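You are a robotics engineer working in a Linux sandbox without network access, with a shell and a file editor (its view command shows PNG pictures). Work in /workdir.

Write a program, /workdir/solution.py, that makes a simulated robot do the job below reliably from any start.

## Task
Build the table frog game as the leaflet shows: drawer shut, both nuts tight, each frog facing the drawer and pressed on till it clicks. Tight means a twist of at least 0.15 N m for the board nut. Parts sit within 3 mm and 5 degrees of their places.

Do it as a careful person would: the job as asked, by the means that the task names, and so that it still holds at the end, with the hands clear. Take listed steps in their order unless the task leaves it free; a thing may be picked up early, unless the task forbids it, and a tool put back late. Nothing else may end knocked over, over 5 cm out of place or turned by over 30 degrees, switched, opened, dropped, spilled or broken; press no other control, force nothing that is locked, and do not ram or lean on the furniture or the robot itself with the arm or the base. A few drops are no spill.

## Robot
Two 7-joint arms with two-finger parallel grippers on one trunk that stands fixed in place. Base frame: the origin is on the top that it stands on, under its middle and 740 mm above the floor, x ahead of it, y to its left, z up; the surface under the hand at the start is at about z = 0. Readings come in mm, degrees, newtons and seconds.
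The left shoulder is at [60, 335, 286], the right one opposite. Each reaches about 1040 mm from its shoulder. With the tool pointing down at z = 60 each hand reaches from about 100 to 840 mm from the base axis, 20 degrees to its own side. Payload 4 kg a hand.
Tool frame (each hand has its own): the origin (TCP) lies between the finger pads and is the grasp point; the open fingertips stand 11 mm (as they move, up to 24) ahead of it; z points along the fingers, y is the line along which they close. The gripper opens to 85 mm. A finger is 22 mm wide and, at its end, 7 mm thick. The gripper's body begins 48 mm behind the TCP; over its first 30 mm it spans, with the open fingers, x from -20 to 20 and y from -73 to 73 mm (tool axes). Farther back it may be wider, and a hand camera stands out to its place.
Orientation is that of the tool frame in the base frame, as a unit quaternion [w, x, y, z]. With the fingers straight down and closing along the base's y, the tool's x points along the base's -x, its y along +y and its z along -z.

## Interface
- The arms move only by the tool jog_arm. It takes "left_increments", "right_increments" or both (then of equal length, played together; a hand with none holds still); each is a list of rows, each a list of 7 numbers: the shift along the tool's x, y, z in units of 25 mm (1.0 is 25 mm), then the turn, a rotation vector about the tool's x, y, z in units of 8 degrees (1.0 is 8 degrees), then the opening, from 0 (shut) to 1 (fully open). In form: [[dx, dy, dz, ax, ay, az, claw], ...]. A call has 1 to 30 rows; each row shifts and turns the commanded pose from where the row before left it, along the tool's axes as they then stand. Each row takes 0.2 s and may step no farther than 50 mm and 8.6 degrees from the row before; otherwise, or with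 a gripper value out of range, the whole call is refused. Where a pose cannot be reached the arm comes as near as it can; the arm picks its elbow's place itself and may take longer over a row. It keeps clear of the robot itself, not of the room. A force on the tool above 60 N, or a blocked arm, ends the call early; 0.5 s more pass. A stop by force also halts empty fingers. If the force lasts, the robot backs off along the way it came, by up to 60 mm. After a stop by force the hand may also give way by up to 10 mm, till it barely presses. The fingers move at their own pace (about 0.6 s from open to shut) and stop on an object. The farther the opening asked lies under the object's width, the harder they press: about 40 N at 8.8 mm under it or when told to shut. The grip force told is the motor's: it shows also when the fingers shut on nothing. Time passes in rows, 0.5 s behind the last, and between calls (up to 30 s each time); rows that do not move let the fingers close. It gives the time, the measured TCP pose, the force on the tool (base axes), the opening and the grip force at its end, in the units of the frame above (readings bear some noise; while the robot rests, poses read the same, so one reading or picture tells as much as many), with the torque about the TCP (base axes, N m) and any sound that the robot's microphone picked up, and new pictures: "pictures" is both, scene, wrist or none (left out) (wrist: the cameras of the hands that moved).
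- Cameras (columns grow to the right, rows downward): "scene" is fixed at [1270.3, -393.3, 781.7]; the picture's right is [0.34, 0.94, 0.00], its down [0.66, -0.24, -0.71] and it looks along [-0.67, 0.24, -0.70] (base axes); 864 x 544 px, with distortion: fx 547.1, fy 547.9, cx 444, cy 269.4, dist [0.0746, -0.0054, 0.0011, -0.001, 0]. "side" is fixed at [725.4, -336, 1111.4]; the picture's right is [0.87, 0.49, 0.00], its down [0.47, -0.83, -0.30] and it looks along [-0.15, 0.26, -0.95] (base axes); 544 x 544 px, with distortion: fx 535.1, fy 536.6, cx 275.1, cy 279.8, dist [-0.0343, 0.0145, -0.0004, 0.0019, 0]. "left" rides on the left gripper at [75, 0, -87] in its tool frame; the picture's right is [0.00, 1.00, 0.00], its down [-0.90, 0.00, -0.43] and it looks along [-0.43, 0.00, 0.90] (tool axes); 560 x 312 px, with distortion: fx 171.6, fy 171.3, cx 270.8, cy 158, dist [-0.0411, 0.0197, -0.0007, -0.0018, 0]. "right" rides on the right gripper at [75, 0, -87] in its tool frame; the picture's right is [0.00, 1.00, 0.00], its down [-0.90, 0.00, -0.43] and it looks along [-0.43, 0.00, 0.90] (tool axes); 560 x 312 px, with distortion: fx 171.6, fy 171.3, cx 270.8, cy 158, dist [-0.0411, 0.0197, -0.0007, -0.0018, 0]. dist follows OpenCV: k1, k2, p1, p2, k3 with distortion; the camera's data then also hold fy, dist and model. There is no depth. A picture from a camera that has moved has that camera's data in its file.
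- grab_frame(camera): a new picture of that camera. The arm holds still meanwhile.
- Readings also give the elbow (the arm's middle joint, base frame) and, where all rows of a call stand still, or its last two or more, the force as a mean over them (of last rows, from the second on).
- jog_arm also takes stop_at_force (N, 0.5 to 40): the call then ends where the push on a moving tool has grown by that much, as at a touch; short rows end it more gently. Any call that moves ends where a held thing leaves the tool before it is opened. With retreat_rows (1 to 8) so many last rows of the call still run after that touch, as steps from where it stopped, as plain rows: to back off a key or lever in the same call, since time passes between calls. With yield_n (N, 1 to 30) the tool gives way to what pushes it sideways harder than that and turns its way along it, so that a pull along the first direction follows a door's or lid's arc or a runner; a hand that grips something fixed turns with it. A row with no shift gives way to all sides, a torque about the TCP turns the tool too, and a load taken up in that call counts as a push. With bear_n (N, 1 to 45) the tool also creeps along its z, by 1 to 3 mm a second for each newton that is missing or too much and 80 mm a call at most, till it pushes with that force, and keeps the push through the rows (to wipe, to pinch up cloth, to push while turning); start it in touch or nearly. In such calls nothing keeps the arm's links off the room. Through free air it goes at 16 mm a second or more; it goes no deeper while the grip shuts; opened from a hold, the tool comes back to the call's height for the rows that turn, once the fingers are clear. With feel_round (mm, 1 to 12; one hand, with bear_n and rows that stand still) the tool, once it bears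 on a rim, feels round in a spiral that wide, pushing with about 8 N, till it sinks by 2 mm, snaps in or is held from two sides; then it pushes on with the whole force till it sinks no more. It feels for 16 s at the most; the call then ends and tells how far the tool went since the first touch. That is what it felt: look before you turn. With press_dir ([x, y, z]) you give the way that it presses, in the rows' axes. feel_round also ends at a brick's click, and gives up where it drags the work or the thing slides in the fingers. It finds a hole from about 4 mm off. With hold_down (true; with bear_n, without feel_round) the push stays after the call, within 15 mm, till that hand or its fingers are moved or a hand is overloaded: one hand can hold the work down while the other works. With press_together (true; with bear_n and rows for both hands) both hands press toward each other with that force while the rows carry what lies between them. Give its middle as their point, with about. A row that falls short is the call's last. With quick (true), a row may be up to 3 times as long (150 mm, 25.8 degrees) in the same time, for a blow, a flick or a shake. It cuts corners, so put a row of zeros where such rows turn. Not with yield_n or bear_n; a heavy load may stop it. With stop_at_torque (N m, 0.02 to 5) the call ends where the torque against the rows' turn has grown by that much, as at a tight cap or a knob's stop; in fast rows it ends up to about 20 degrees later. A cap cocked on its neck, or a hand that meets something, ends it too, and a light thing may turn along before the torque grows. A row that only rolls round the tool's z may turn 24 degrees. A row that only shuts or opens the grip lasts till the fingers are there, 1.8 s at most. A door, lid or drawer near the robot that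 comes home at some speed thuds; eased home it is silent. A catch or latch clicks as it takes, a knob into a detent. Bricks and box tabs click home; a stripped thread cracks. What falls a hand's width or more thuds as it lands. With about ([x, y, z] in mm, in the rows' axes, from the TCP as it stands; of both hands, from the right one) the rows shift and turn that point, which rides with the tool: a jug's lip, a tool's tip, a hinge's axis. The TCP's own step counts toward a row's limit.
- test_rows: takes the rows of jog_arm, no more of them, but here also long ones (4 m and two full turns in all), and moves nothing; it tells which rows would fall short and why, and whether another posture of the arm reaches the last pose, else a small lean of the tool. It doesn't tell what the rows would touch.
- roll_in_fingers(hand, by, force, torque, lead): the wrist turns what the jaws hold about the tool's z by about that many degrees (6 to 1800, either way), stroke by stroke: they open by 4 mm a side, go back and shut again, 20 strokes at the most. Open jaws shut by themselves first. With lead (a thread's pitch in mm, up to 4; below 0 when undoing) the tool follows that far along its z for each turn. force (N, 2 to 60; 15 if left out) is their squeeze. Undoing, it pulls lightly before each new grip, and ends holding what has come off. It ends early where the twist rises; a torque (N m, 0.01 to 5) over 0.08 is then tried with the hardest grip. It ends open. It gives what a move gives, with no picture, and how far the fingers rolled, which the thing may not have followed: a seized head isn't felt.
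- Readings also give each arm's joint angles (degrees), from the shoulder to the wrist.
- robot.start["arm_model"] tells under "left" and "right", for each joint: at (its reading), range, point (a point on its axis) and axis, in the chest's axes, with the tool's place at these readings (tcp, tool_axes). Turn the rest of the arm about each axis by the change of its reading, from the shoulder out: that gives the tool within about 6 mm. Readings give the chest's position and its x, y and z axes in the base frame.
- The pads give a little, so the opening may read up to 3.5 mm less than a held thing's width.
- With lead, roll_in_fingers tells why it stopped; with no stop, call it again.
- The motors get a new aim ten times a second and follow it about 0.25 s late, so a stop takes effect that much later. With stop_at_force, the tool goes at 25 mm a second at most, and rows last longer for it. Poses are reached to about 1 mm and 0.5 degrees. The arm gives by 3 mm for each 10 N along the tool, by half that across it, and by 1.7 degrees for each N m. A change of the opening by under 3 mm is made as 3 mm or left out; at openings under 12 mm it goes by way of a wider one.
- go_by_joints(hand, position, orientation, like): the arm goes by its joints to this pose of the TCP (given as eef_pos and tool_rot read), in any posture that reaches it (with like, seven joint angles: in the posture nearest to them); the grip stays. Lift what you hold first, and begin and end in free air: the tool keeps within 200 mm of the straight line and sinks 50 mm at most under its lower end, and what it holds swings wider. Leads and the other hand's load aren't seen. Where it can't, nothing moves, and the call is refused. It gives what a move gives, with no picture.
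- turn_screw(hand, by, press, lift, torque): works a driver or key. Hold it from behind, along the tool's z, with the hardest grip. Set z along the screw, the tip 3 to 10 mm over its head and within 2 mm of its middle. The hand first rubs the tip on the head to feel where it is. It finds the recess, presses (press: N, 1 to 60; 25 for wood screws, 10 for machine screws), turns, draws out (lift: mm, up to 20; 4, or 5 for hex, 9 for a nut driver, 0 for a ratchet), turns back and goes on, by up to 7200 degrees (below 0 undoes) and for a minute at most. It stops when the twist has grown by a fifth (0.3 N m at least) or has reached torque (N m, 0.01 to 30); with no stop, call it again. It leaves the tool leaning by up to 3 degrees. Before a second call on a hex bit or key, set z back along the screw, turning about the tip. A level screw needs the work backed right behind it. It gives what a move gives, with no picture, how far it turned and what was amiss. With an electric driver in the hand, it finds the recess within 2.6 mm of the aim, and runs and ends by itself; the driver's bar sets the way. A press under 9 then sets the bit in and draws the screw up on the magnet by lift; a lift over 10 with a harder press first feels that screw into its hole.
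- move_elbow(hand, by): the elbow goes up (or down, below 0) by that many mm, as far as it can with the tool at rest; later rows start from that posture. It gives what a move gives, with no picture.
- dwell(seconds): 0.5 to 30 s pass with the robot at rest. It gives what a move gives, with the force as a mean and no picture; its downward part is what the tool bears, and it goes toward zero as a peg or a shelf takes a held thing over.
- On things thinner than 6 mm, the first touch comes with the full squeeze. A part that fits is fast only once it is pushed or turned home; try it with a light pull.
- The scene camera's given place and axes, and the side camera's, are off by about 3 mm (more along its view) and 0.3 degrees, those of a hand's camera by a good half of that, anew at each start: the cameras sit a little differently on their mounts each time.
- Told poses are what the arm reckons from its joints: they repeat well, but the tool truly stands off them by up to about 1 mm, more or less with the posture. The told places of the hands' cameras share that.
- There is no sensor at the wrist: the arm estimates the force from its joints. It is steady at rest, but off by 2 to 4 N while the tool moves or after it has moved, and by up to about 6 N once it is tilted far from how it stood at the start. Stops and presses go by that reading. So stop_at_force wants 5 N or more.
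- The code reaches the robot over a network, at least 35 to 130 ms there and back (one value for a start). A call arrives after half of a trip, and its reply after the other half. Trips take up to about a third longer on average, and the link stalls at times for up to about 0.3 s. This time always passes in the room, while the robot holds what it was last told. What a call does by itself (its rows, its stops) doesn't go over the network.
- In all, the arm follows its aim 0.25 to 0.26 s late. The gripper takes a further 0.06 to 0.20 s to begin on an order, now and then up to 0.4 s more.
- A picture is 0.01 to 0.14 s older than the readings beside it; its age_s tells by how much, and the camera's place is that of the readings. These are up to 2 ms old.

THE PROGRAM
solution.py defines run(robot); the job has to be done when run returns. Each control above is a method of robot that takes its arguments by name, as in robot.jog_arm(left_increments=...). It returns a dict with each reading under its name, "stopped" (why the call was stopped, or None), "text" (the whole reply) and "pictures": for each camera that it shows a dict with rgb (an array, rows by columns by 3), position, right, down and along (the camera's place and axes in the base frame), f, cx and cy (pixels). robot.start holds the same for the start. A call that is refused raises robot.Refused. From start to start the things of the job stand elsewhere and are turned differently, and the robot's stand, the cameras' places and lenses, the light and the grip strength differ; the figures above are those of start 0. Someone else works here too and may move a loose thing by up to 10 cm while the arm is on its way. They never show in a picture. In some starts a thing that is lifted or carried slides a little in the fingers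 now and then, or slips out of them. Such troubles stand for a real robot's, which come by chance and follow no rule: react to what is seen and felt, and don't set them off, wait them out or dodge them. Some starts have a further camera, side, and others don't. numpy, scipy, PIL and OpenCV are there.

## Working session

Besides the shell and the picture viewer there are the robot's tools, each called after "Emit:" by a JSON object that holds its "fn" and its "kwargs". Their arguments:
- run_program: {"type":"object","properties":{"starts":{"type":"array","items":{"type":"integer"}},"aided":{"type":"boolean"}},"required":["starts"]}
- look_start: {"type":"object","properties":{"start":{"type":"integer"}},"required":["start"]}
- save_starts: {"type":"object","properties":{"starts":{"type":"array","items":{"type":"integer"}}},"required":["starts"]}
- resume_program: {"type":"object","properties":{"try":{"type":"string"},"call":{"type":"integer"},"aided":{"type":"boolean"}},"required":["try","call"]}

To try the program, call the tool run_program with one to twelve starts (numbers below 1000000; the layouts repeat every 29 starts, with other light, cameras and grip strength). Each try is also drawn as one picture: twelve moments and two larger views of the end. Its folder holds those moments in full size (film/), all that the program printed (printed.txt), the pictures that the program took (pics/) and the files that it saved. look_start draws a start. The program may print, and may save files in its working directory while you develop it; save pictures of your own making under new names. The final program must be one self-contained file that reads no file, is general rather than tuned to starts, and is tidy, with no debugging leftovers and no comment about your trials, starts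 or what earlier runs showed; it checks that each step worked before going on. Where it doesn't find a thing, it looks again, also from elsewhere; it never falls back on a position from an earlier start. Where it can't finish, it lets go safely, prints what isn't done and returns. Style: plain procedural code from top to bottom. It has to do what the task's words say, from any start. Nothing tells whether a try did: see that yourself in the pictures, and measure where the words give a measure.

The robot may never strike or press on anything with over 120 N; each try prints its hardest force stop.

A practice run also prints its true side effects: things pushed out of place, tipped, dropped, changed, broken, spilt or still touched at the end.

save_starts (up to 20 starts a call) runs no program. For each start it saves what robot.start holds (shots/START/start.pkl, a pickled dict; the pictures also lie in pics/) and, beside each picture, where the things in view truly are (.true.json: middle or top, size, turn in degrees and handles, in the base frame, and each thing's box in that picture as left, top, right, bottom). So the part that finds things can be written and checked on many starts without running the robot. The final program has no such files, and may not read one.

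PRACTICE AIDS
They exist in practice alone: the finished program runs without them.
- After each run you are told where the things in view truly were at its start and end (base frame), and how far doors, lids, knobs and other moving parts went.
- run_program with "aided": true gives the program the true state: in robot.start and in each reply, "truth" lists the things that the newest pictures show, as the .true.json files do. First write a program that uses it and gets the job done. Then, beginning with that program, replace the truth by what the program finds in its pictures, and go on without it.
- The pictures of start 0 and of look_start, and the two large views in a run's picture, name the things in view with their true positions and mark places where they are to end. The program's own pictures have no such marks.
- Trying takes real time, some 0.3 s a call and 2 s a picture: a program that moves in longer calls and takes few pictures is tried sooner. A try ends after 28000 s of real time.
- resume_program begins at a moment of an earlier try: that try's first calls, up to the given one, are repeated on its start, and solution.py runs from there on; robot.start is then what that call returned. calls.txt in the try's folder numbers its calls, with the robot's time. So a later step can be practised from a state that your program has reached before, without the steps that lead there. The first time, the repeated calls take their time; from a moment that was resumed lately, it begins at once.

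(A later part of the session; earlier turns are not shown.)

```bash
cd /workdir; cat dev/c_parts.py dev/d_edges.py
```

```text
# ---------------------------------------------------------------- the parts
# Each has its origin in the middle of its foot, x along its width and its front toward -y.

SIDES = (-1, 1)


def grips(point, width, closing, leans, gape=16.0, roll=0.0, cost=0.0, final=True):
    """Grips with the pads' ends round a point, closing along the part's y turned by closing degrees."""
    return [{"pose": shift(*point) @ turn("z", closing) @ turn("y", roll) @ turn("z", half) @ DOWN @ turn("y", lean)
             @ shift(0, 0, 9 - fingertip(width)), "width": width, "gape": min(85, width + gape), "final": final,
             "cost": cost + 0.1 * abs(lean) + 0.004 * lean ** 2} for half in (0, 180) for lean in leans]


def part(outline, blocks, skin, cell, **more):
    """A part's edges, solids and coloured surface; cell is the grain with which it is searched for."""
    skin = np.concatenate(skin)
    return {"outline": np.concatenate(outline), "blocks": blocks, "skin": skin, "cell": cell, "rests": [np.eye(4)],
            "middle": (skin[:, :3].min(0) + skin[:, :3].max(0)) / 2, "symmetry": 360, **more}


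def cabinet_model():
    outline = [line((-95, -75, 62), (95, -75, 62)), line((-81, -63, 62), (81, -63, 62)), loop(-95, 95, 51, 75, 80),
               line((-81, -75, 52), (81, -75, 52)), line((-81, -63, 52), (81, -63, 52)), line((-95, -75, 12), (95, -75, 12)),
               loop(-90.6, 90.6, 58.5, 67.5, 80), loop(-95, 95, -75, 75, 0, 8), uprights(-95, 95, -75, 75, 0, 62)]
    blocks = [block(-95, 95, -75, -63, 52, 62), block(-95, 95, 51, 75, 0, 80), block(-95, 95, -75, 75, 0, 12)]
    for s in SIDES:
        outline += [line((95 * s, -75, 62), (95 * s, 51, 62)), line((81 * s, -63, 62), (81 * s, 51, 62)),
                    line((81 * s, -75, 12), (81 * s, -75, 52)), line((81 * s, -75, 12), (81 * s, 51, 12), pitch=8),
                    line((88 * s, -42, 63), (88 * s, -42, 75), 3, 3), line((95 * s, 51, 62), (95 * s, 51, 80))]
        blocks += [block(81 * s, 95 * s, -75, 75, 0, 62), block(85.5 * s, 90.5 * s, -44.5, -39.5, 62, 76)]
    skin = [coat(GREEN, blocks, 4.5), coat(BROWN, [block(-78, 78, -72, 48, 12.1, 12.1)], 3)]
    return part(outline, blocks, skin, 8, grips=grips((0, 63, 68), 24, 0, (0, -15, 15, -30, 30)))


def drawer_model():
    outline = [cage(-88, 88, -58, -50, 0, 38), line((-80, 76, 36), (80, 76, 36)), line((-80, 76, 0), (80, 76, 0), pitch=8),
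               loop(-73.4, 73.4, -35.3, 69.3, 36), line((0, -76, 19), (0, -66, 19), 8.7, 3)]
    blocks = [block(-88, 88, -58, -50, 0, 38), block(-80, 80, -50, -35.3, 0, 36), block(-80, 80, 69.3, 76, 0, 36),
              block(-80, 80, -50, 76, 0, 5), block(-8, 8, -76, -58, 11, 27)]
    leans = (0, -20, 20, -35, 35, -50, 50)
    held = []
    for s in SIDES:
        outline += [line((80 * s, -50, 36), (80 * s, 76, 36)), line((80 * s, 76, 0), (80 * s, 76, 36)),
                    line((80 * s, -50, 0), (80 * s, 76, 0), pitch=8)]
        outline += [loop(a * s, b * s, c, d, 34, 3) for a, b in ((18.5, 22.6), (29.5, 33.5)) for c, d in ((-35.3, -29.3), (63.3, 69.3))]
        blocks += [block(73.4 * s, 80 * s, -50, 76, 0, 36)]
        held += grips((26 * s, -43.65, 23), 28.7, 0, leans) + grips((26 * s, 69.65, 23), 12.7, 0, leans, cost=2, final=False)
        held += [grip for y in (0, 30) for grip in grips((76.7 * s, y, 23), 6.6, 90, leans, 20, cost=2 + y / 10, final=False)]
    return part(outline, blocks, [coat(RED, blocks[:1], 3), coat(WOOD, blocks[1:], 4)], 7, grips=held)


def board_model():
    outline = [cage(-95, 95, -62.5, 62.5, 0, 8), ring(0, -27.5, 8, 17), ring(0, -27.5, 8, 12.5)]
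    outline += [line((x, 32.5, 9), (x, 32.5, 14), 3, 2) for x in (-60, 0, 60)]
    blocks = [block(-95, 95, -62.5, 62.5, 0, 8)] + [block(x - 2.5, x + 2.5, 30, 35, 8, 15) for x in (-60, 0, 60)]
    held = grips((0, -27.5, 23), 52, 90, (0, -15, 15, -30, 30, -42, 42))
    for s in SIDES:
        outline += [ring(88 * s, -29.5, 8, 3.5, 12), ring(52 * s, -23.5, 8, 15), ring(52 * s, -23.5, 8, 10.5),
                    loop(18 * s, 26 * s, -39.5, -32.3, 37), loop(18 * s, 26 * s, -22.7, -15.5, 37),
                    uprights(18 * s, 26 * s, -39.5, -15.5, 8, 37)]
        blocks += [block(18 * s, 26 * s, -39.5, -15.5, 8, 37)]
        held += grips((22 * s, -27.5, 23), 24, 0, (0, -15, 15, -30, 30), cost=8)
    skin = [coat(WHITE, blocks[:1], 3.5), coat(BLUE, blocks[4:], 3)]
    skin += [coat_round(BROWN, egg(x, y, 8.1, r, r, 0.05), 2, True) for x, y, r in ((0, -27.5, 17), (52, -23.5, 15), (-52, -23.5, 15))]
    return part(outline, blocks, skin, 6, grips=held)


def holder_model():
    rails = [(y + s * half, y + s * (half + 6)) for y, half in ((-50, 3.5), (0, 3.5), (50, 4.7)) for s in SIDES]
    blocks = [block(-60, 60, -70, 70, 0, 10)] + [block(-60, 60, *rail, 10, 22) for rail in rails]
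    return part([cage(-60, 60, -70, 70, 0, 10)] + [loop(-60, 60, *rail, 22, 6) for rail in rails], blocks, [coat(BROWN, blocks, 3.5)], 6)


def divider_model():
    leans = (0, -15, 15, -30, 30)
    rolled = [{**grip, "pose": shift(0, 0, 27) @ turn("x", roll) @ shift(0, 0, -27) @ grip["pose"]}
              for grip in grips((0, 0, 32), 6, 0, (0,), 10, cost=10) for roll in (-13, 13)]
    blocks = [block(-51.5, 51.5, -3, 3, 0, 31)]
    return part([cage(-51.5, 51.5, -3, 3, 0, 31, 3)], blocks, [coat(BRASS, blocks, 2)], 4, symmetry=180,
                grips=grips((0, 0, 25), 6, 0, leans, 12) + rolled)


def backboard_model():
    blocks = [block(-90, 90, -4, 4, 0, 128)]
    return part([cage(-90, 90, -4, 4, 0, 128)], blocks, [coat(BLUE, blocks, 3)], 7, grips=grips((0, 0, 112), 8, 0, (0, -15, 15, -30, 30)))


def wheel_model():
    """The wheel lies on two of its four blades."""
    blades = [shift(0, 0, 12.7) @ turn("x", angle) for angle in (45, 135)]
    outline = [moved_outline(T, cage(-16, 16, -16, 16, -2, 2, 3)) for T in blades]
    outline += [line((17 * s, 0, 12.7), (28 * s, 0, 12.7), 3, 2) for s in SIDES]
    outline += [moved_outline(shift(0, 0, 12.7) @ turn("y", 90 * s), ring(0, 0, 29, 3, 10, (-1, 0))) for s in SIDES]
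    blocks = [b for T in blades for b in placed(T, [block(-16, 16, -16, 16, -2, 2)])] + [block(-29, 29, -2.5, 2.5, 10.2, 15.2)]
    return part(outline, blocks, [coat(RED, blocks[:2], 1.2)], 2, symmetry=180,
                grips=grips((0, 0, 11.5), 25.4, 0, (0,)) + grips((0, 0, 15), 58, 90, (0, -15, 15, -30, 30), cost=2))


def nut_model():
    outline = [ring(0, 0, 13, 12.8), ring(0, 0, 13, 3, 12), line((0, 0, 1), (0, 0, 12), 12.8, 2), ring(0, 0, 0, 12.8, 24, (1, 0))]
    upright = [grip for closing in range(0, 180, 30) for grip in grips((0, 0, 12), 25.5, closing, (0,))]
    leaning = [grip for closing in range(0, 180, 30) for grip in grips((0, 0, 14), 25.5, closing, (-20, 20, -35, 35), final=False)]
    return part(outline, [block(-9, 9, -9, 9, 4, 9, 4)], [coat_round(BRASS, egg(0, 0, 6.5, 12.8, 12.8, 6.5), 0.9, True)], 2,
                symmetry=10, grips=upright + leaning)


def frog_model(radius):
    """On its round foot: the tongue, the body and both jaws, then haunches, eyes, pupils and forelegs."""
    eggs = [egg(0, -11, 26.1, 12.2, 8.1, 6.6), egg(0, 4.1, 12.5, 18, 18.4, 16.1), egg(0, -11.8, 19, 16.2, 14.6, 4.6),
            egg(0, -6.1, 33.7, 16.4, 15.9, 5.5, -35.3)]
    for s in SIDES:
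        eggs += [egg(16.2 * s, 6, 7.1, 4.6, 11.5, 8.2), egg(9.7 * s, -3.4, 38.8, 4.5, 4.5, 4.5),
                 egg(10.9 * s, -7.4, 41.1, 2, 2, 2), egg(10.8 * s, -12, 7.8, 3.7, 3.7, 8.9)]
    scale = radius / 23
    eggs = [egg(0, 0, 6, radius, radius, 6)] + [egg(0, 0, 12, scale, scale, scale) @ e for e in eggs]
    outline = [ring(0, 0, z, radius, 32, facing) for z, facing in ((0, (1, 0)), (0, (0, -1)), (12, (1, 0)), (12, (0, 1)))]
    outline += [line((0, 0, 1), (0, 0, 11), radius, 2), ring(0, 0, 0, 3.2, 10, (0, -1))]
    side = 0.55 * radius
    blocks = [block(-side, side, -side, side, 0.45 * radius, 0.45 * radius, 0.45 * radius),
              block(-9 * scale, 9 * scale, -17 * scale, 12 * scale, 12, 12 + 35 * scale, 9 * scale)]
    skin = [coat_round(RED if i == 1 else BRASS, e, 1.3 * scale, i == 0) for i, e in enumerate(eggs)]
    lying = [shift(0, 0, radius * 0.977 + 2.6) @ turn("x", 102.3) @ turn("z", 105 * s) for s in SIDES]
    return part(outline, blocks, skin, 2.7 * scale, eggs=eggs, rests=[np.eye(4)] + lying)


def leaflet_model():
    """A folded card that stands like a tent."""
    front, back = shift(0, -96, 0) @ turn("x", -26.8), shift(0, 96, 0) @ turn("x", 12.3)
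    blocks = placed(front, [block(-210, 210, -1, 1, 0, 297)]) + placed(back, [block(-170, 170, -1, 1, 0, 250)])
    return part([moved_outline(front @ turn("x", 90), loop(-210, 210, 0, 297, 0, 8))], blocks, [coat(WHITE, blocks[:1], 5)], 16)


KINDS = {"cabinet": cabinet_model(), "drawer": drawer_model(), "board": board_model(), "holder": holder_model(),
         "divider": divider_model(), "backboard": backboard_model(), "wheel": wheel_model(), "nut": nut_model(),
         "big frog": frog_model(23), "small frog": frog_model(16), "leaflet": leaflet_model()}


# ---------------------------------------------------------------- pictures and outlines

def project(view, points):
    """Pixels and depths of points given in the base frame."""
    p = (points - view["pose"][:3, 3]) @ view["pose"][:3, :3]
    depth = p[..., 2]
    x, y = p[..., 0] / np.maximum(depth, 1), p[..., 1] / np.maximum(depth, 1)
    k1, k2, p1, p2, k3 = view["dist"]
    r2 = np.minimum(x * x + y * y, 6.0)
    k = 1 + r2 * (k1 + r2 * (k2 + r2 * k3))
    u = x * k + 2 * p1 * x * y + p2 * (r2 + 2 * x * x)
    v = y * k + p1 * (r2 + 2 * y * y) + 2 * p2 * x * y
    K = view["K"]
    return np.stack([K[0, 0] * u + K[0, 2], K[1, 1] * v + K[1, 2]], -1), depth


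def in_picture(view, pixels, depth, border=2):
    rows, columns = view["rgb"].shape[:2]
    return ((depth > 20) & (pixels[..., 0] > border) & (pixels[..., 0] < columns - 1 - border)
            & (pixels[..., 1] > border) & (pixels[..., 1] < rows - 1 - border))


def on_level(view, pixels, z):
    """Where the rays through these pixels meet the level z."""
    pixels = np.reshape(pixels, (-1, 1, 2)).astype(float)
    xy = cv2.undistortPointsIter(pixels, view["K"], view["dist"], None, None, (3, 20, 1e-4))[:, 0]
    rays = np.column_stack([xy, np.ones(len(xy))]) @ view["pose"][:3, :3].T
    eye = view["pose"][:3, 3]
    return eye + rays * ((z - eye[2]) / np.minimum(rays[:, 2], -1e-3))[:, None]


def sample(image, pixels):
    grid = np.reshape(pixels, (pixels.shape[0], -1, 2)).astype(np.float32)
    values = cv2.remap(image, grid, None, cv2.INTER_LINEAR, borderMode=cv2.BORDER_REPLICATE)
    return values.reshape(pixels.shape[:-1] + image.shape[2:])


def hidden(eye, points, blocks, grow=-0.3):
    """Which of the points lie behind one of the blocks, seen from the eye."""
    covered = np.zeros(len(points), bool)
    if not len(blocks) or not len(points):
        return covered
    frames, half, radius = map(np.array, zip(*blocks))
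    half = half + radius[:, None] + grow
    centres, rays = frames[:, :3, 3] - eye, points - eye
    along = np.clip(rays @ centres.T / np.sum(rays ** 2, 1)[:, None], 0, 1)
    apart = np.sum(centres ** 2, 1) - 2 * along * (rays @ centres.T) + along ** 2 * np.sum(rays ** 2, 1)[:, None]
    p, b = np.nonzero(apart < np.sum(half ** 2, 1))
    start = np.einsum("bi,bij->bj", -centres, frames[:, :3, :3])[b]
    way = np.einsum("pi,pij->pj", rays[p], frames[b, :3, :3]) + 1e-7
    first, second = (-half[b] - start) / way, (half[b] - start) / way
    enter, leave = np.minimum(first, second).max(1), np.maximum(first, second).min(1)
    covered[p[(enter < leave) & (enter < 1) & (leave > 0)]] = True
    return covered


def rim(egg, eye):
    """Outline rows round an ellipsoid (the unit ball's image under a 4 x 4 map) as the eye sees it."""
    eye = apply(inv(egg), eye)
    u = unit(np.cross(eye, [0.3, 0.5, 0.81]))
    circle = ring(0, 0, 0, 1, int(8 + np.linalg.norm(egg[:3, :3])))[:, :6].reshape(-1, 2, 3)[..., :2] @ [u, np.cross(unit(eye), u)]
    points = apply(egg, eye / (eye @ eye) + circle[:, 0] * np.sqrt(max(0, 1 - 1 / (eye @ eye))))
    return np.column_stack([points, unit(circle[:, 1] @ egg[:3, :3].T), np.zeros((len(points), 4))])


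def behind_eggs(eye, points, eggs):
    covered = np.zeros(len(points), bool)
    for back in map(inv, eggs):
        start, way = apply(back, eye), (points - eye) @ back[:3, :3].T
        nearest = np.minimum(-(way @ start) / np.sum(way ** 2, 1), 1)
        covered |= np.linalg.norm(start + nearest[:, None] * way, axis=1) < 0.98
    return covered


def visible_outline(view, part, T, screens=()):
    """The outline's points that the view shows, with their directions, in the part's own frame."""
    eye = apply(inv(T), view["pose"][:3, 3])
    rows = np.concatenate([part["outline"]] + [rim(egg, eye) for egg in part.get("eggs", [])[1:]])
    points, along, facing, radius = np.split(rows, [3, 6, 9], 1)
    points = points + radius * unit(np.cross(along, points - eye))
    seen = (np.sum(facing * (eye - points), 1) >= 0) & in_picture(view, *project(view, apply(T, points)), 4)
    seen[seen] = ~(behind_eggs(eye, points[seen], part["eggs"]) if "eggs" in part else hidden(eye, points[seen], part["blocks"]))
    seen[seen] = ~hidden(view["pose"][:3, 3], apply(T, points[seen]), view["screens"] + list(screens), 1.5)
    return points[seen], along[seen]


def find_edges(view, points, along, reach):
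    """For outline points: the picture's normal, the nearby edge's pixel and that edge's contrast."""
    pixels = project(view, points)[0]
    tangent = unit(project(view, points + along)[0] - pixels)
    normal = tangent[:, ::-1] * [1, -1]
    steps = np.arange(-reach - 1, reach + 1.01, 0.5)
    grid = (pixels[:, None, None] + steps[:, None, None] * normal[:, None, None]
            + np.array([-1.2, 0, 1.2])[:, None] * tangent[:, None, None])
    profile = sample(view["soft"], grid).mean(2)
    slope = np.linalg.norm(profile[:, 2:] - profile[:, :-2], axis=2)
    before, middle, after = slope[:, :-2], slope[:, 1:-1], slope[:, 2:]
    contrast = middle / (profile[:, 2:-2].max(2) + 40)
    peaks = (middle >= before) & (middle > after)
    score = peaks * np.sqrt(np.minimum(contrast, 0.3)) * np.exp(-(steps[2:-2] / reach) ** 2 * 0.7)
    pick = np.arange(len(points)), score.argmax(1)
    bow = np.maximum(2 * middle - before - after, 1e-6)
    offset = steps[2:-2][pick[1]] + 0.25 * np.clip((after - before) / bow, -1, 1)[pick]
    return normal, pixels + offset[:, None] * normal, (contrast * peaks)[pick]


def fit_outline(shots, spreads, reaches=(8, 5, 3, 2, 1.5)):
    """Fits numbers, each expected to be 0 give or take its spread, so that outlines lie on edges.

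    A shot is (view, part, place, screens); place(numbers) is the part's pose. Returns the numbers and the
    share of the visible outline that lies on an edge."""
    spreads = np.array(spreads, float)
    x = np.zeros(len(spreads))
    share = 0.0
    for i, reach in enumerate(np.repeat(reaches, 2)):
        if i % 2 == 0:
            outlines = [visible_outline(view, part, place(x), screens) for view, part, place, screens in shots]
        rows, misses, weights = [], [], []
        for (view, _, place, _), (points, along) in zip(shots, outlines):
            if len(points) < 4:
                continue
            T = place(x)
            normal, target, contrast = find_edges(view, apply(T, points), along @ T[:3, :3].T, reach)
            pixels = project(view, apply(T, points))[0]
            moved = [project(view, apply(place(x + 0.05 * e), points))[0] for e in np.eye(len(x))]
            rows.append(np.sum((np.array(moved) - pixels) * normal, 2).T / 0.05)
            misses.append(np.sum((target - pixels) * normal, 1))
            weights.append(np.clip((contrast - 0.03) / 0.07, 0, 1))
        if sum(map(len, misses)) < 12:
            return x, 0.0
        J, miss, weight = np.concatenate(rows), np.concatenate(misses), np.concatenate(weights)
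        step = np.zeros(len(x))
        for width in (0.6 * reach, 0.4 * reach, 0.3 * reach, 0.3 * reach):
            w = weight / (1 + ((miss - J @ step) / width) ** 2) ** 2 / max(width, 0.5) ** 2 * 0.2
            step = np.linalg.solve(J.T @ (J * w[:, None]) + np.diag(spreads ** -2), J.T @ (w * miss) - x / spreads ** 2)
        x = x + step
        share = float(np.mean((np.abs(miss - J @ step) < 0.8) & (weight > 0.3)))
    return x, share
```

```bash
cd /workdir; cat dev/e_space.py dev/f_move.py dev/g_see.py
```

```text
# ---------------------------------------------------------------- where things are, and the room between them

POST = [block(0, 0, 0, 0, -50, 25, 52), block(-102, 90, -27, 27, 66, 118), rod((8, 0, 100), (-160, 0, 736), 20)]
TABLE = block(-2000, 2000, -2000, 2000, -100, 0)
UNSEEN = block(150, 2000, -2000, 2000, -100, 275)  # anything may stand in here until the table has been looked over


def tool(hand):
    w, x, y, z = S["now"][hand + "_tool_rot"]
    T = shift(*(S["bias"][hand] + S["now"][hand + "_eef_pos"]))
    T[:3, :3] = Rotation.from_quat([x, y, z, w]).as_matrix()
    return T


def joints(hand):
    return np.array(S["now"][hand + "_joint angles"], float)


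def opening_of(hand):
    return float(np.clip(S["now"][hand + "_gripper_width"], 0, 85))


def other(hand):
    return HANDS[hand == "left"]


def kind_of(name):
    return KINDS[S["things"][name]["kind"]]


def pose_of(name):
    """A thing's or a hand's pose in the base frame. A thing's own pose is kept relative to what bears it."""
    if name is None:
        return np.eye(4)
    if name in HANDS:
        return tool(name)
    return pose_of(S["things"][name]["on"]) @ S["things"][name]["pose"]


def put(name, T, on=None):
    S["things"][name].update(on=on, pose=inv(pose_of(on)) @ T)


def rides(name, bearer):
    return name == bearer or (name in S["things"] and rides(S["things"][name]["on"], bearer))


def held_by(hand):
    return next((name for name, thing in S["things"].items() if thing["on"] == hand), None)


def blocks_on(bearer):
    """The solids of a thing and of all that it bears, or of what a hand holds, in the bearer's frame."""
    back = inv(pose_of(bearer))
    return [b for name in S["things"] if rides(name, bearer) for b in placed(back @ pose_of(name), kind_of(name)["blocks"])]


def thing_blocks(*without):
    return [b for name in S["things"] if not any(rides(name, w) for w in without)
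            for b in placed(pose_of(name), kind_of(name)["blocks"])]


def column(hand):
    x, y, z = S["arm"][hand]["points"][1]
    return rod((x, y, 0), (x, y, z), 56)


def arm_blocks(hand, q):
    points, _, T = forward(hand, q)
    return [rod(points[0, 1], points[0, 3], 58), rod(points[0, 3], points[0, 5], 52)] + placed(T[0], hand_blocks(85))


def robot_blocks(hand):
    """What of the robot is in a hand's way: the post and the other arm."""
    return POST + [column(other(hand))] + arm_blocks(other(hand), joints(other(hand)))


def clearance(poses, moving, still, horizon=40.0):
    """For each pose of the moving solids, how far they keep from the still ones at least (up to the horizon)."""
    poses = np.reshape(poses, (-1, 4, 4))
    room = np.full(len(poses), horizon)
    if not len(moving) or not len(still):
        return room
    (frames, half, radius), (still_frames, still_half, still_radius) = ([*map(np.array, zip(*b))] for b in (moving, still))
    frames = poses[:, None] @ frames
    offset = (frames[:, :, :3, 3] @ still_frames[:, :3, :3].transpose(1, 0, 2).reshape(3, -1)).reshape(len(poses), len(half), -1, 3)
    offset -= (still_frames[:, None, :3, 3] @ still_frames[:, :3, :3])[:, 0]
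    outside = np.maximum(np.abs(offset) - still_half, 0)
    span = (np.linalg.norm(half, axis=1) + radius)[:, None] + still_radius + horizon
    i, a, b = np.nonzero(np.einsum("...i,...i", outside, outside) < span ** 2)
    # The gap of two boxes is at least their gap along any axis: try their faces, their edges and the nearest way.
    R = still_frames[b, :3, :3].transpose(0, 2, 1) @ frames[i, a, :3, :3]
    centre, half, still_half = offset[i, a, b], half[a], still_half[b]
    point = centre
    for _ in range(3):
        local = np.einsum("pi,pij->pj", np.clip(point, -still_half, still_half) - centre, R)
        point = centre + np.einsum("pij,pj->pi", R, np.clip(local, -half, half))
    edges = R.transpose(0, 2, 1)
    axes = unit(np.concatenate([np.broadcast_to(np.eye(3), R.shape), edges, *(np.cross(e, edges) for e in np.eye(3)),
                                (point - np.clip(point, -still_half, still_half))[:, None]], 1))
    gaps = np.abs(axes @ centre[..., None]) - np.abs(axes) @ still_half[..., None] - np.abs(axes @ R) @ half[..., None]
    gaps = np.where(np.abs(axes).sum(2) > 0.9, gaps[..., 0], -1e3)
    np.minimum.at(room, i, gaps.max(1) - radius[a] - still_radius[b])
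    return room


def arm_clearance(hand, Q, still):
    """How far the upper arm and the forearm keep from the solids, and the hand from its own upper arm."""
    points, axes, T = forward(hand, Q)
    room = np.full(len(T), np.inf)
    for joint, radius, solids in ((1, 62, still), (3, 58, still + [column(hand)])):
        frames = np.tile(np.eye(4), (len(T), 1, 1))
        z = unit(points[:, joint + 2] - points[:, joint])
        x = unit(np.cross(axes[:, joint], z))
        frames[:, :3] = np.stack([x, np.cross(z, x), z, points[:, joint]], 2)
        length = np.linalg.norm(points[0, joint + 2] - points[0, joint])
        room = np.minimum(room, clearance(frames, [rod((0, 0, 0), (0, 0, length), radius)], solids))
        if joint == 1:
            own = clearance(inv(frames) @ T, hand_blocks(85)[10:], [rod((0, 0, 0), (0, 0, length), radius)])
            room = np.minimum(room, own)
    return room


def posture_cost(hand, Q):
    """Low for an elbow that stands high, a wrist that isn't turned over and joints far from their limits."""
    elbow = forward(hand, Q)[0][:, 3]
    return (np.maximum(0, 25 - joint_room(hand, Q)) + 0.06 * (700 - elbow[:, 2]) + 0.06 * np.abs(Q[:, [2, 4]]).sum(1)
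            + 0.05 * np.maximum(0, np.abs(elbow[:, 1]) - 450) + 0.02 * np.abs(Q - joints(hand)).max(1))


def postures_for(hand, paths, still):
    """For each path (a few tool poses), the best posture at its last pose from which the arm can follow it all.

    Returns the postures and their costs, which are infinite where there is none."""
    paths = np.array(paths)
    best, cost = np.zeros((len(paths), 7)), np.full(len(paths), np.inf)
    index, Q = postures(hand, paths[:, 0])
    worst = np.zeros(len(index))
    for step in range(paths.shape[1]):
        if len(index):
            Q, arrived = follow(hand, Q, paths[index, step], 5 if step else 0)
            room = arm_clearance(hand, Q, still)
            worst = np.maximum(worst, posture_cost(hand, Q) + 0.5 * np.maximum(0, 25 - room))
            keep = arrived & (joint_room(hand, Q) > 3) & (room > 2)
            index, Q, worst = index[keep], Q[keep], worst[keep]
    for i in np.argsort(-worst):
        best[index[i]], cost[index[i]] = Q[i], worst[i]
    return best, cost


def route(hand, goal):
    """Postures that lead the arm, and what it holds, clear of everything to the goal posture; or None."""
    start = joints(hand)
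    still = thing_blocks(hand) + robot_blocks(hand) + [S["ground"]]
    moving = hand_blocks(opening_of(hand)) + blocks_on(hand)
    ends = forward(hand, [start, goal])[2]
    lowest = ends[:, 2, 2].max() + (0.25 if held_by(hand) else 0.6)

    def room(Q):
        T = forward(hand, Q)[2]
        free = np.minimum(clearance(T, moving, still + [column(hand)]), arm_clearance(hand, Q, still) + 10)
        return np.where(T[:, 2, 2] < lowest, free, -100)

    margins = np.minimum(room(np.array([start, goal])) - 3, 25)

    def passable(a, b):
        Q = np.linspace(a, b, int(np.abs(b - a).max() / 1.5) + 2)
        away = np.linalg.norm(forward(hand, Q)[2][:, None, :3, 3] - ends[:, :3, 3], axis=2)
        return np.all(room(Q) > np.minimum((margins + 0.15 * away).min(1), 25))

    nodes = [start, goal]
    random = np.random.default_rng(len(S["things"]))
    for attempt in range(4):
        for q, T in zip((start, goal), ends):
            lifts = [raised(T, h) @ shift(0, 0, -back) for h, back in ((80, 0), (180, 0), (40, 80), (300, 0))]
            Q, _ = follow(hand, np.tile(q, (4, 1)), np.array(lifts), 6)
            nodes += list(Q + random.normal(0, 10 * attempt, Q.shape))
        mixed = np.array(nodes)[random.integers(len(nodes), size=(2, 40))]
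        nodes += list(mixed.mean(0) + random.normal(0, 8 + 8 * attempt, (40, 7)))
        Q = np.array(nodes[2:])
        nodes = nodes[:2] + list(Q[(joint_room(hand, Q) > 4) & (room(Q) > 8)])
        lengths = np.abs(np.array(nodes)[:, None] - nodes).max(2) + 25
        checked = set()
        for _ in range(60):
            before = dijkstra(lengths, indices=1, return_predecessors=True)[1]
            path = [0]
            while before[path[-1]] >= 0:
                path.append(before[path[-1]])
            if path[-1] != 1:
                break
            for a, b in set(zip(path, path[1:])) - checked:
                if not passable(nodes[a], nodes[b]):
                    lengths[a, b] = lengths[b, a] = 0
                    break
                checked.add((a, b))
            else:
                return [nodes[i] for i in path[1:]]
    return None


# ---------------------------------------------------------------- moving

class Trouble(Exception):
    """A step didn't go as it should; it is tried anew."""


def call(control, **arguments):
    """Makes a call that moves the robot, keeps its readings and tells why it stopped, if it did."""
    try:
        S["now"] = getattr(S["robot"], control)(**arguments)
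    except S["robot"].Refused as refusal:
        raise Trouble(f"{control} was refused: {refusal}")
    return S["now"]["stopped"]


def play(hand, poses, **limits):
    """Leads the tool through the poses, a row for each."""
    steps = [inv(a) @ b for a, b in zip([tool(hand), *poses], poses)]
    rows = [[*step[:3, 3] / 25, *rotvec(step) / 8, S["claw"][hand] / 85] for step in steps]
    return call("jog_arm", **{hand + "_increments": np.array(rows).tolist()}, **limits)


def glide(hand, *targets, pace=20.0, **limits):
    """Leads the tool along straight lines through the targets, by at most pace (mm) a row."""
    poses = [tool(hand)]
    for target in targets:
        start = poses[-1]
        far, angle = gap(start, target)
        count = int(max(far / pace, angle / 5)) + 1
        poses += [blend(start, target, (i + 1) / count) for i in range(count)]
    for first in range(1, len(poses), 30):
        stopped = play(hand, poses[first:first + 30], **limits)
        if stopped:
            return stopped
    return None


def set_claw(hand, opening):
    S["claw"][hand] = float(np.clip(opening, 0, 85))
    play(hand, [tool(hand)])


def swing(hand, start, goal, depth=0):
    """Goes by the joints, in pieces whose tool path stays near a straight line."""
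    T = forward(hand, np.linspace(start, goal, 13))[2]
    straight = np.linspace(T[0, :3, 3], T[-1, :3, 3], 13)
    bowed = np.linalg.norm(T[:, :3, 3] - straight, axis=1).max() > 140 or T[:, 2, 3].min() < T[[0, -1], 2, 3].min() - 30
    if bowed and depth < 3:
        swing(hand, start, (start + goal) / 2, depth + 1)
        swing(hand, (start + goal) / 2, goal, depth + 1)
        return
    x, y, z, w = Rotation.from_matrix(T[-1, :3, :3]).as_quat()
    stopped = call("go_by_joints", hand=hand, position=T[-1, :3, 3].tolist(), orientation=[w, x, y, z], like=goal.tolist())
    if stopped:
        raise Trouble(stopped)


def travel(hand, goal):
    """Brings the arm into the goal posture, clear of everything."""
    if np.abs(goal - joints(hand)).max() < 1:
        return
    way = route(hand, goal)
    if way is None:
        raise Trouble(f"no free way for the {hand} arm")
    for posture in way:
        swing(hand, joints(hand), posture)


def go_to(hand, poses):
    """Goes to the first of the tool poses that has room and can be reached; tells whether there was one."""
    still = thing_blocks(hand) + robot_blocks(hand) + [S["ground"]]
    room = clearance(poses, hand_blocks(opening_of(hand)) + blocks_on(hand), still + [column(hand)])
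    Q, cost = postures_for(hand, np.array(poses)[:, None], still)
    cost = cost + 3 * np.arange(len(poses)) + np.where(room > 20, 0, np.inf)
    if np.isfinite(cost.min()):
        travel(hand, Q[cost.argmin()])
    return np.isfinite(cost.min())


def park(hand):
    """Takes an arm out of the other's way."""
    side = 1 if hand == "left" else -1
    spot = flat(300, 450 * side, 180 + 30 * side, 430) @ DOWN
    if gap(tool(hand), spot)[0] > 60:
        go_to(hand, [spot, raised(spot, 50), shift(50, 0, 0) @ spot])


# ---------------------------------------------------------------- looking

MOUNT = np.array([[0, -0.9023, -0.4311, 75], [1, 0, 0, 0], [0, -0.4311, 0.9023, -87], [0, 0, 0, 1]])


def make_view(camera, picture):
    """A picture with its camera's pose and lens, and the parts of the robot that hide things in it."""
    pose = shift(*picture["position"])
    pose[:3, :3] = Rotation.from_matrix(np.column_stack([picture["right"], picture["down"], picture["along"]])).as_matrix()
    view = {"camera": camera, "rgb": picture["rgb"], "soft": cv2.GaussianBlur(np.float32(picture["rgb"]), (0, 0), 0.6),
            "K": np.array([[picture["f"], 0, picture["cx"]], [0, picture.get("fy", picture["f"]), picture["cy"]], [0, 0, 1]]),
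            "dist": np.array(picture.get("dist", np.zeros(5)), float), "pose": pose, 
            "screens": POST + [column(hand) for hand in HANDS]}
    if camera in HANDS:
        view["tool"] = pose @ inv(MOUNT)
        view["pose"] = pose @ S["mount"][camera]
        view["screens"] += placed(view["tool"], hand_blocks(opening_of(camera))[:11])
        S["bias"][camera] = view["tool"][:3, 3] - S["now"][camera + "_eef_pos"]
    view["screens"] += [b for hand in HANDS if hand != camera for b in arm_blocks(hand, joints(hand))]
    return view


def look(camera):
    return make_view(camera, S["robot"].grab_frame(camera=camera)["pictures"][camera])


def aimed(point, distance, yaw, lean=0.0):
    """The tool pose, turned by yaw and leaning toward its camera, from which that looks at a point so far off."""
    R = turn("z", yaw) @ DOWN @ turn("y", lean)
    return shift(*point) @ R @ shift(*-distance * MOUNT[:3, 2] - MOUNT[:3, 3])


def begin(robot):
    S.update(robot=robot, now=robot.start, things={}, ground=TABLE, bias={hand: np.zeros(3) for hand in HANDS},
             mount={hand: np.eye(4) for hand in HANDS}, claw={hand: 85.0 for hand in HANDS},
             arm={hand: read_arm(robot.start["arm_model"][hand], np.array(robot.start["chest position"])) for hand in HANDS})


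def survey_from(hand, spots):
    """Pictures of these spots of the table; a spot is (x, y to the hand's own side, distance, yaw, lean)."""
    side = 1 if hand == "left" else -1
    park(other(hand))
    views = []
    for x, y, distance, yaw, lean in spots:
        if go_to(hand, [aimed((x, y * side, 0), distance + more, 180 + yaw * side, lean) for more in (0, 40, 80)]):
            views.append(look(hand))
    return views


def views_round(hand, name, count, distance, leans):
    """Pictures of a thing from several sides."""
    middle = apply(pose_of(name), kind_of(name)["middle"])
    heading = np.degrees(np.arctan2(*(middle - S["arm"][hand]["points"][1])[1::-1])) + 180
    views = []
    for i, yaw in enumerate(heading + np.linspace(-120, 120, count)):
        poses = [aimed(middle, distance + more, yaw + aside, leans[i % len(leans)]) for more in (0, 40) for aside in (0, 25, -25)]
        if go_to(hand, poses):
            views.append(look(hand))
    return views
```

```bash
cd /workdir; cat dev/h_find.py dev/x_dbg.py dev/t1.py tools/lib.py tools/build.py /tmp/t7.py
```

```text
# ---------------------------------------------------------------- finding things by their colours

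EVIDENCE = np.array([  # for a colour that is expected (row), what it counts when this one is seen (column)
    # unknown grey white red brown wood brass green blue
    [0, 0, 0, 0, 0, 0, 0, 0, 0],
    [0, 0, 0, 0, 0, 0, 0, 0, 0],
    [0, -0.4, 1, -0.3, -0.3, -0.3, -0.3, -0.3, -0.3],
    [0, -1, -0.5, 1, 0.2, -0.4, -0.4, -0.5, -0.5],
    [0, -1, -1, 0.4, 1, 0.2, -0.3, -0.5, -0.5],
    [0, -1, -1, -0.4, 0.2, 1, 0.3, -0.5, -0.5],
    [0, -1, -0.2, -0.3, 0.3, 0.7, 1, -0.5, -0.5],
    [0, -0.7, -1, -0.3, -0.3, -0.3, -0.3, 1, -0.3],
    [0, -0.7, -1, 0, -0.3, -0.3, 0, 0, 1]])


def colours_in(view):
    """Each pixel's colour, judged against the table's grey."""
    if "colours" not in view:
        table = np.mgrid[0:900:12, -350:350:12, 0:1].reshape(3, -1).T.astype(float)
        table = table[in_picture(view, *project(view, table))]
        table = table[~hidden(view["pose"][:3, 3], table, view["screens"] + thing_blocks(), 5)]
        seen = sample(view["soft"], project(view, table)[0]) if len(table) > 50 else view["soft"].reshape(-1, 3)
        plain = (np.ptp(seen, axis=1) < 0.38 * seen.max(1)) & (seen.max(1) > 30)
        grey = np.median(seen[plain], 0) if plain.any() else 128
        hue, saturation, value = cv2.split(cv2.cvtColor(np.float32(view["soft"] / grey), cv2.COLOR_RGB2HSV))
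        by_hue = np.array([RED, BROWN, WOOD, BRASS, UNKNOWN, GREEN, UNKNOWN, BLUE, UNKNOWN, RED])
        colours = by_hue[np.digitize(hue, [9.5, 21.5, 31, 60, 95, 180, 195, 265, 335])]
        plain = saturation < np.where(colours >= GREEN, 0.17, 0.24)
        colours[plain] = np.where(value > 1.3, WHITE, GREY)[plain]
        colours[value < np.where(plain, 0.3, 0.14)] = UNKNOWN
        view["colours"] = colours
    return view["colours"]


def colours_at(view, points, screens, only=np.arange(9) > 0):
    """The colours seen toward these points; unknown where something known stands before them."""
    pixels, depth = project(view, points)
    inside = in_picture(view, pixels, depth)
    colours = np.zeros(len(points), int)
    colours[inside] = colours_in(view)[tuple(np.round(pixels[inside]).astype(int).T[::-1])]
    ask = np.flatnonzero(only[colours])
    colours[ask[hidden(view["pose"][:3, 3], points[ask], view["screens"] + screens, 3)]] = UNKNOWN
    return colours, inside


def level_grid(centre, cell, count):
    """A square of count by count points round the centre, at its height."""
    steps = (np.arange(count) - count // 2) * cell
    return np.stack(np.meshgrid(steps, steps, [0], indexing="ij"), -1).reshape(-1, 3) + centre


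def likely_spots(views, skin, cell, centre, radius, screens, count):
    """Where, within the radius round the centre, the pictures agree in showing the skin's main colour amid grey."""
    main = np.argmax(np.bincount(skin[:, 3].astype(int), minlength=9) * np.where(np.arange(9) == BROWN, 0.01, 1))
    cell = max(1.5 * cell, radius / 130)
    size = 2 * int(radius / cell) + 1
    grid = level_grid([*centre[:2], np.median(skin[skin[:, 3] == main, 2])], cell, size)
    colours, inside = map(np.array, zip(*(colours_at(view, grid, screens, EVIDENCE[main] > 0.5) for view in views)))
    votes, grey = ((seen.sum(0) / (inside.sum(0) + 0.3 * len(views))).reshape(size, size) ** 2
                   for seen in (EVIDENCE[main][colours] > 0.5, colours == GREY))
    width = skin[:, :2].std(0).mean() / cell
    votes = ndimage.gaussian_filter(votes, width) - ndimage.gaussian_filter(votes, 2.5 * width)
    votes *= 0.02 + ndimage.gaussian_filter(grey, 2.5 * width)
    peaks = np.flatnonzero((votes == ndimage.maximum_filter(votes, int(3 * width) + 2)) & (votes > 1e-4))
    return grid[peaks[np.argsort(-votes.ravel()[peaks])[:count]]]


def best_views(views, spot, cell, screens):
    """The few views that show the spot largest, most from above and least hidden."""
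    near = level_grid(spot, 4 * cell, 5)
    worth = [np.mean(colours_at(view, near, screens)[0] != UNKNOWN) ** 2 * view["K"][0, 0] ** 0.7
             * (view["pose"][2, 3] - spot[2]) / np.sum((view["pose"][:3, 3] - spot) ** 2) for view in views]
    return [views[i] for i in np.argsort(worth)[::-1][:3] if worth[i] >= 0.4 * max(worth)]


def match(view, skin, cell, spot, yaws, screens):
    """How well the view shows the skin, for each turn and each shift on a grid round the spot: 1 at best."""
    size = 64
    eye = view["pose"][:3, 3] - spot
    seen = colours_at(view, level_grid(spot, cell, size), screens)[0].reshape(size, size)
    scale = eye[2] / np.maximum(eye[2] - (skin[:, 2] - spot[2]), 20)
    turned = np.exp(1j * np.radians(yaws))[:, None] * (skin[:, 0] + 1j * skin[:, 1])
    cast = (complex(*eye[:2]) * (1 - scale) + turned * scale) / cell
    rows, columns = (np.clip(np.round(c).astype(int) + size // 2, 0, size - 1) for c in (cast.real, cast.imag))
    drawn = np.zeros((len(yaws), size, size), np.uint8)
    drawn[np.arange(len(yaws))[:, None], rows, columns] = skin[:, 3]
    own = np.unique(drawn)[1:]
    around = ndimage.maximum_filter(drawn > 0, (1, 5, 5)) & (drawn == 0)
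    pairs = [(drawn == c, EVIDENCE[c][seen]) for c in own] + [(around, -0.5 * (seen > GREY) - 0.5 * (EVIDENCE[own].max(0)[seen] > 0.5))]
    total = sum(np.conj(fft.rfft2(np.float32(a))) * fft.rfft2(np.float32(b)) for a, b in pairs)
    return fft.fftshift(fft.irfft2(total), (1, 2)) / (drawn > 0).sum((1, 2))[:, None, None]


def skin_on(name):
    """The coloured surface of a thing with all that it bears."""
    back = inv(pose_of(name))
    return np.concatenate([moved_skin(back @ pose_of(n), kind_of(n)["skin"]) for n in S["things"] if rides(n, name)])


def candidates(views, part, skin, centre, radius, screens, spots):
    """Poses in which the part may lie on the table, each with its score and its best views, the best first."""
    cell, found = part["cell"], []
    yaws = np.arange(0, part["symmetry"], 10.0)
    rests = [shift(*-apply(rest, part["middle"]) * [1, 1, 0]) @ rest for rest in part["rests"]]
    for spot in likely_spots(views, moved_skin(rests[-1], skin), cell, centre, radius, screens, spots):
        best = best_views(views, spot, cell, screens)
        for rest in rests:
            lying = moved_skin(rest, skin)
            lying = lying[np.argsort(lying[:, 2])]
            scores = np.mean([match(view, lying, cell, spot, yaws, screens) for view in best], 0)[:, 20:45, 20:45]
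            tops = scores.max((1, 2))
            for i in np.flatnonzero((tops >= np.roll(tops, 1)) & (tops >= np.roll(tops, -1))):
                offset = (np.array(np.unravel_index(scores[i].argmax(), scores[i].shape)) - 12) * cell
                found.append((float(tops[i]), flat(*spot[:2] + offset, yaws[i]) @ rest, best))
    return sorted(found, key=lambda f: -f[0])


def on_table(part, T):
    """The nearest pose in which the part rests on the table."""
    rest = max(part["rests"], key=lambda rest: rest[2, :3] @ T[2, :3])
    frame = T @ inv(rest)
    return flat(*frame[:2, 3], yaw_of(frame)) @ rest


def refine(views, part, T, spreads, screens, reaches=(8, 5, 3, 2, 1.5)):
    """Fits a pose by shifts and turns along the base's axes; returns it and the share of the outline that is found."""
    middle = shift(*apply(T, part["middle"]))
    rest = inv(middle) @ T
    x, share = fit_outline([(view, part, lambda x: middle @ nudge(x) @ rest, screens) for view in views], spreads, reaches)
    return middle @ nudge(x) @ rest, share


def refine_on_table(views, part, T, screens, reaches=(8, 5, 3, 2, 1.5)):
    T = on_table(part, T)
    rocking = 0.15 if T[2, 2] > 0.9 else 2.5
    return refine(views, part, T, [6, 6, 0.6, rocking, rocking, 6 if part["symmetry"] > 10 else 0.01], screens, reaches)


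def search(name, views, centre, radius, spots=4):
    """The pose in which the views show a thing on the table, near the centre, and how well they do; or None."""
    part, screens, fits = kind_of(name), thing_blocks(name), []
    found = candidates(views, part, skin_on(name), centre, radius, screens, spots)
    screens += [b for n in S["things"] if n != name and rides(n, name) for b in placed(pose_of(n), kind_of(n)["blocks"])][:0]
    for score, T, best in found[:6]:
        if score > max(0.1, found[0][0] - 0.2):
            T, share = refine_on_table(best, part, T, screens, (5, 3, 2, 1.5) if part["cell"] > 3 else (3, 2, 1.5))
            fits.append((score + share, score, share, T))
    return sorted(fits, key=lambda f: -f[0])


import pickle, time, sys, os
np.set_printoptions(precision=2, suppress=True, linewidth=170)
def P(T):
    return '[%.1f %.1f %.1f | yaw %.1f tilt %.1f]' % (*T[:3, 3], yaw_of(T), np.degrees(np.arccos(min(1, abs(T[2, 2])))))
def D(T):
    return '[%.2f %.2f %.2f | %.2f %.2f %.2f]' % (*T[:3, 3], *rotvec(T))
TRUE_KIND = {'frog game cabinet': 'cabinet', 'lane drawer': 'drawer', 'lane divider': 'divider', 'painted backboard': 'backboard', 'hole board': 'board', 'mill wheel': 'wheel', 'board nut': 'nut', 'big brass frog': 'big frog', 'small brass frog': 'small frog', 'leaflet': 'leaflet', 'board holder': 'holder'}
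def things_from_truth(truth):
    S['things'] = {}
    count = {}
    for t in truth:
        k = TRUE_KIND[t['name']]; count[k] = count.get(k, 0) + 1
        name = k + ' %d' % count[k] if k in ('divider', 'nut', 'small frog') else k
        T = flat(*t['centre'][:2], t['yaw'], 10 if k in ('divider', 'backboard') else 0)
        S['things'][name] = {'kind': k, 'on': None, 'pose': T, 'true': t}
    if 'holder' not in S['things']:
        S['things']['holder'] = {'kind': 'holder', 'on': None, 'pose': pose_of('backboard') @ shift(0, -50, -10)}
def save_view(name, view):
    pickle.dump({k: v for k, v in view.items() if k != 'soft'}, open(name + '.pkl', 'wb'))
def run(robot):
    begin(robot)
    KINDS['cabinet']['middle']=(0,0,50)
    for h in HANDS: glide(h,raised(tool(h),max(0,340-tool(h)[2,3])),pace=40)
    S['ground']=UNSEEN
    k=0
    for h in HANDS:
        vs=survey_from(h,[(780,60,500,-15,40),(450,130,450,0,25),(90,170,450,20,0)])
        print(h,len(vs),S['now']['t'])
        for v in vs: save_view('sv%d'%k,v); k+=1
    park('right')
    for c in ('scene','side'):
        if c in robot.start['pictures']: save_view('sv_'+c,look(c))
    S['ground']=TABLE
    things_from_truth(robot.start['truth'])
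    for h in HANDS:
        park(other(h))
        vs=views_round(h,'cabinet',4,230,(25,-5))
        print(h,len(vs),S['now']['t'])
        for i,v in enumerate(vs): save_view('cal%s%d'%(h,i),v)
    print(time.process_time())
import sys,pickle,glob,os,json
sys.path.insert(0,'/workdir/tools')
from mont import mont
import build
exec(compile(build.source('x_dbg'),'/tmp/lib_src.py','exec')); open('/tmp/lib_src.py','w').write(build.source('x_dbg'))
class Fake:
    class Refused(Exception): pass
def true_things(s):
    out={}
    for f in sorted(glob.glob(f'/workdir/shots/{s}/pics/*.true.json')):
        for t in json.load(open(f))['things']: out[(t['name'],tuple(t['centre']))]=t
    return list(out.values())
def load_start(s):
    r=Fake(); r.start=pickle.load(open(f'/workdir/shots/{s}/start.pkl','rb')); begin(r); things_from_truth(true_things(s)); return r
def rundir(run):
    a=str(run).split('_'); return glob.glob('/workdir/runs/%03d_start%s'%(int(a[0]),a[1] if len(a)>1 else '*'))[0]
def V(run,n):
    v=pickle.load(open(rundir(run)+f'/{n}.pkl','rb')); v['soft']=cv2.GaussianBlur(np.float32(v['rgb']),(0,0),0.6); return v
def names(run,pre): return [os.path.basename(f)[:-4] for f in sorted(glob.glob(rundir(run)+f'/{pre}*.pkl'))]
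def draw(v,items=(),s=2,crop=None,pad=25,blocks=()):
    im=cv2.resize(v['rgb'][...,::-1],None,fx=s,fy=s,interpolation=cv2.INTER_CUBIC); allp=[]
    for it in items:
        part,T=it[:2]
        p,a=visible_outline(v,part,T,it[2] if len(it)>2 else ())
        if not len(p): continue
        uv=project(v,apply(T,p))[0]; allp.append(uv)
        for q in uv: cv2.circle(im,(int((q[0]+.5)*s*16-8),int((q[1]+.5)*s*16-8)),14,(255,0,255),-1,cv2.LINE_AA,4)
    for fr,hf,r in blocks:
        hf=hf+r; o=cage(-hf[0],hf[0],-hf[1],hf[1],-hf[2],hf[2],1.5); uv,d=project(v,apply(fr,o[:,:3]))
        for q in uv[d>10]: cv2.circle(im,(int((q[0]+.5)*s),int((q[1]+.5)*s)),0,(0,255,0),-1)
    if isinstance(crop,str) and allp:
        a=np.vstack(allp); crop=[*np.maximum(a.min(0)-pad,0).astype(int),*(a.max(0)+pad).astype(int)]
    if crop is not None and not isinstance(crop,str): im=im[int(max(0,crop[1])*s):int(crop[3]*s),int(max(0,crop[0])*s):int(crop[2]*s)]
    return im
import sys,glob
LIB=['a_math','b_kin','c_shapes','c_parts','d_edges','e_space','f_move','g_see','h_find','i_handle','j_job']
import os
def source(*tails):
    return ''.join(open(f'/workdir/dev/{f}.py').read() for f in LIB+list(tails) if os.path.exists(f'/workdir/dev/{f}.py'))
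if __name__=='__main__':
    open('/workdir/solution.py','w').write(source(*sys.argv[1:]))
exec(open('/workdir/tools/lib.py').read())
run=sys.argv[1]
for s in map(int,sys.argv[2:]):
    load_start(s%29); tr=S['things']; S['things']={}
    vs=[V(run+'_%d'%s,n) for n in names(run+'_%d'%s,'sv') if 'side' not in n]
    out=[]; t0=time.time()
    for name in ('leaflet','cabinet','holder','drawer','board','wheel','big frog','small frog 1','small frog 2','nut 1','nut 2'):
        kind=name.rstrip(' 12'); part=KINDS[kind]
        S['things'][name]={'kind':kind,'on':None,'pose':shift(0,0,-999)}
        if kind=='holder':
            for n,y in (('divider 1',-50),('divider 2',0),('backboard',50)): S['things'][n]={'kind':n.rstrip(' 12'),'on':'holder','pose':shift(0,y,10)}
        f=search(name,vs,np.array([450,0]),750,5)
        if not f: out.append(name+' NONE'); continue
        T=f[0][3]; put(name,T); c=apply(T,part['middle'])
        n=min(tr,key=lambda n:np.linalg.norm(c[:2]-tr[n]['pose'][:2,3])+50*(tr[n]['kind']!=kind)); d=np.linalg.norm(c[:2]-tr[n]['pose'][:2,3])
        a=wrap((yaw_of(T)-yaw_of(tr[n]['pose']))*360/part['symmetry'])*part['symmetry']/360
        alt=[g for g in f if max(gap(g[3],T)[0]/15,gap(g[3],T)[1]/15*(kind!='nut'))>1]
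        out.append('%s%s %.2f+%.2f(%.2f) d%.0f a%.0f'%(name[:5],'' if tr[n]['kind']==kind else '!!!',f[0][1],f[0][2],f[0][0]-alt[0][0] if alt else 9,d,a)+(' L' if T[2,2]<.9 else '' ))
    print(s,'%.0fs'%(time.time()-t0),' | '.join(out))
```

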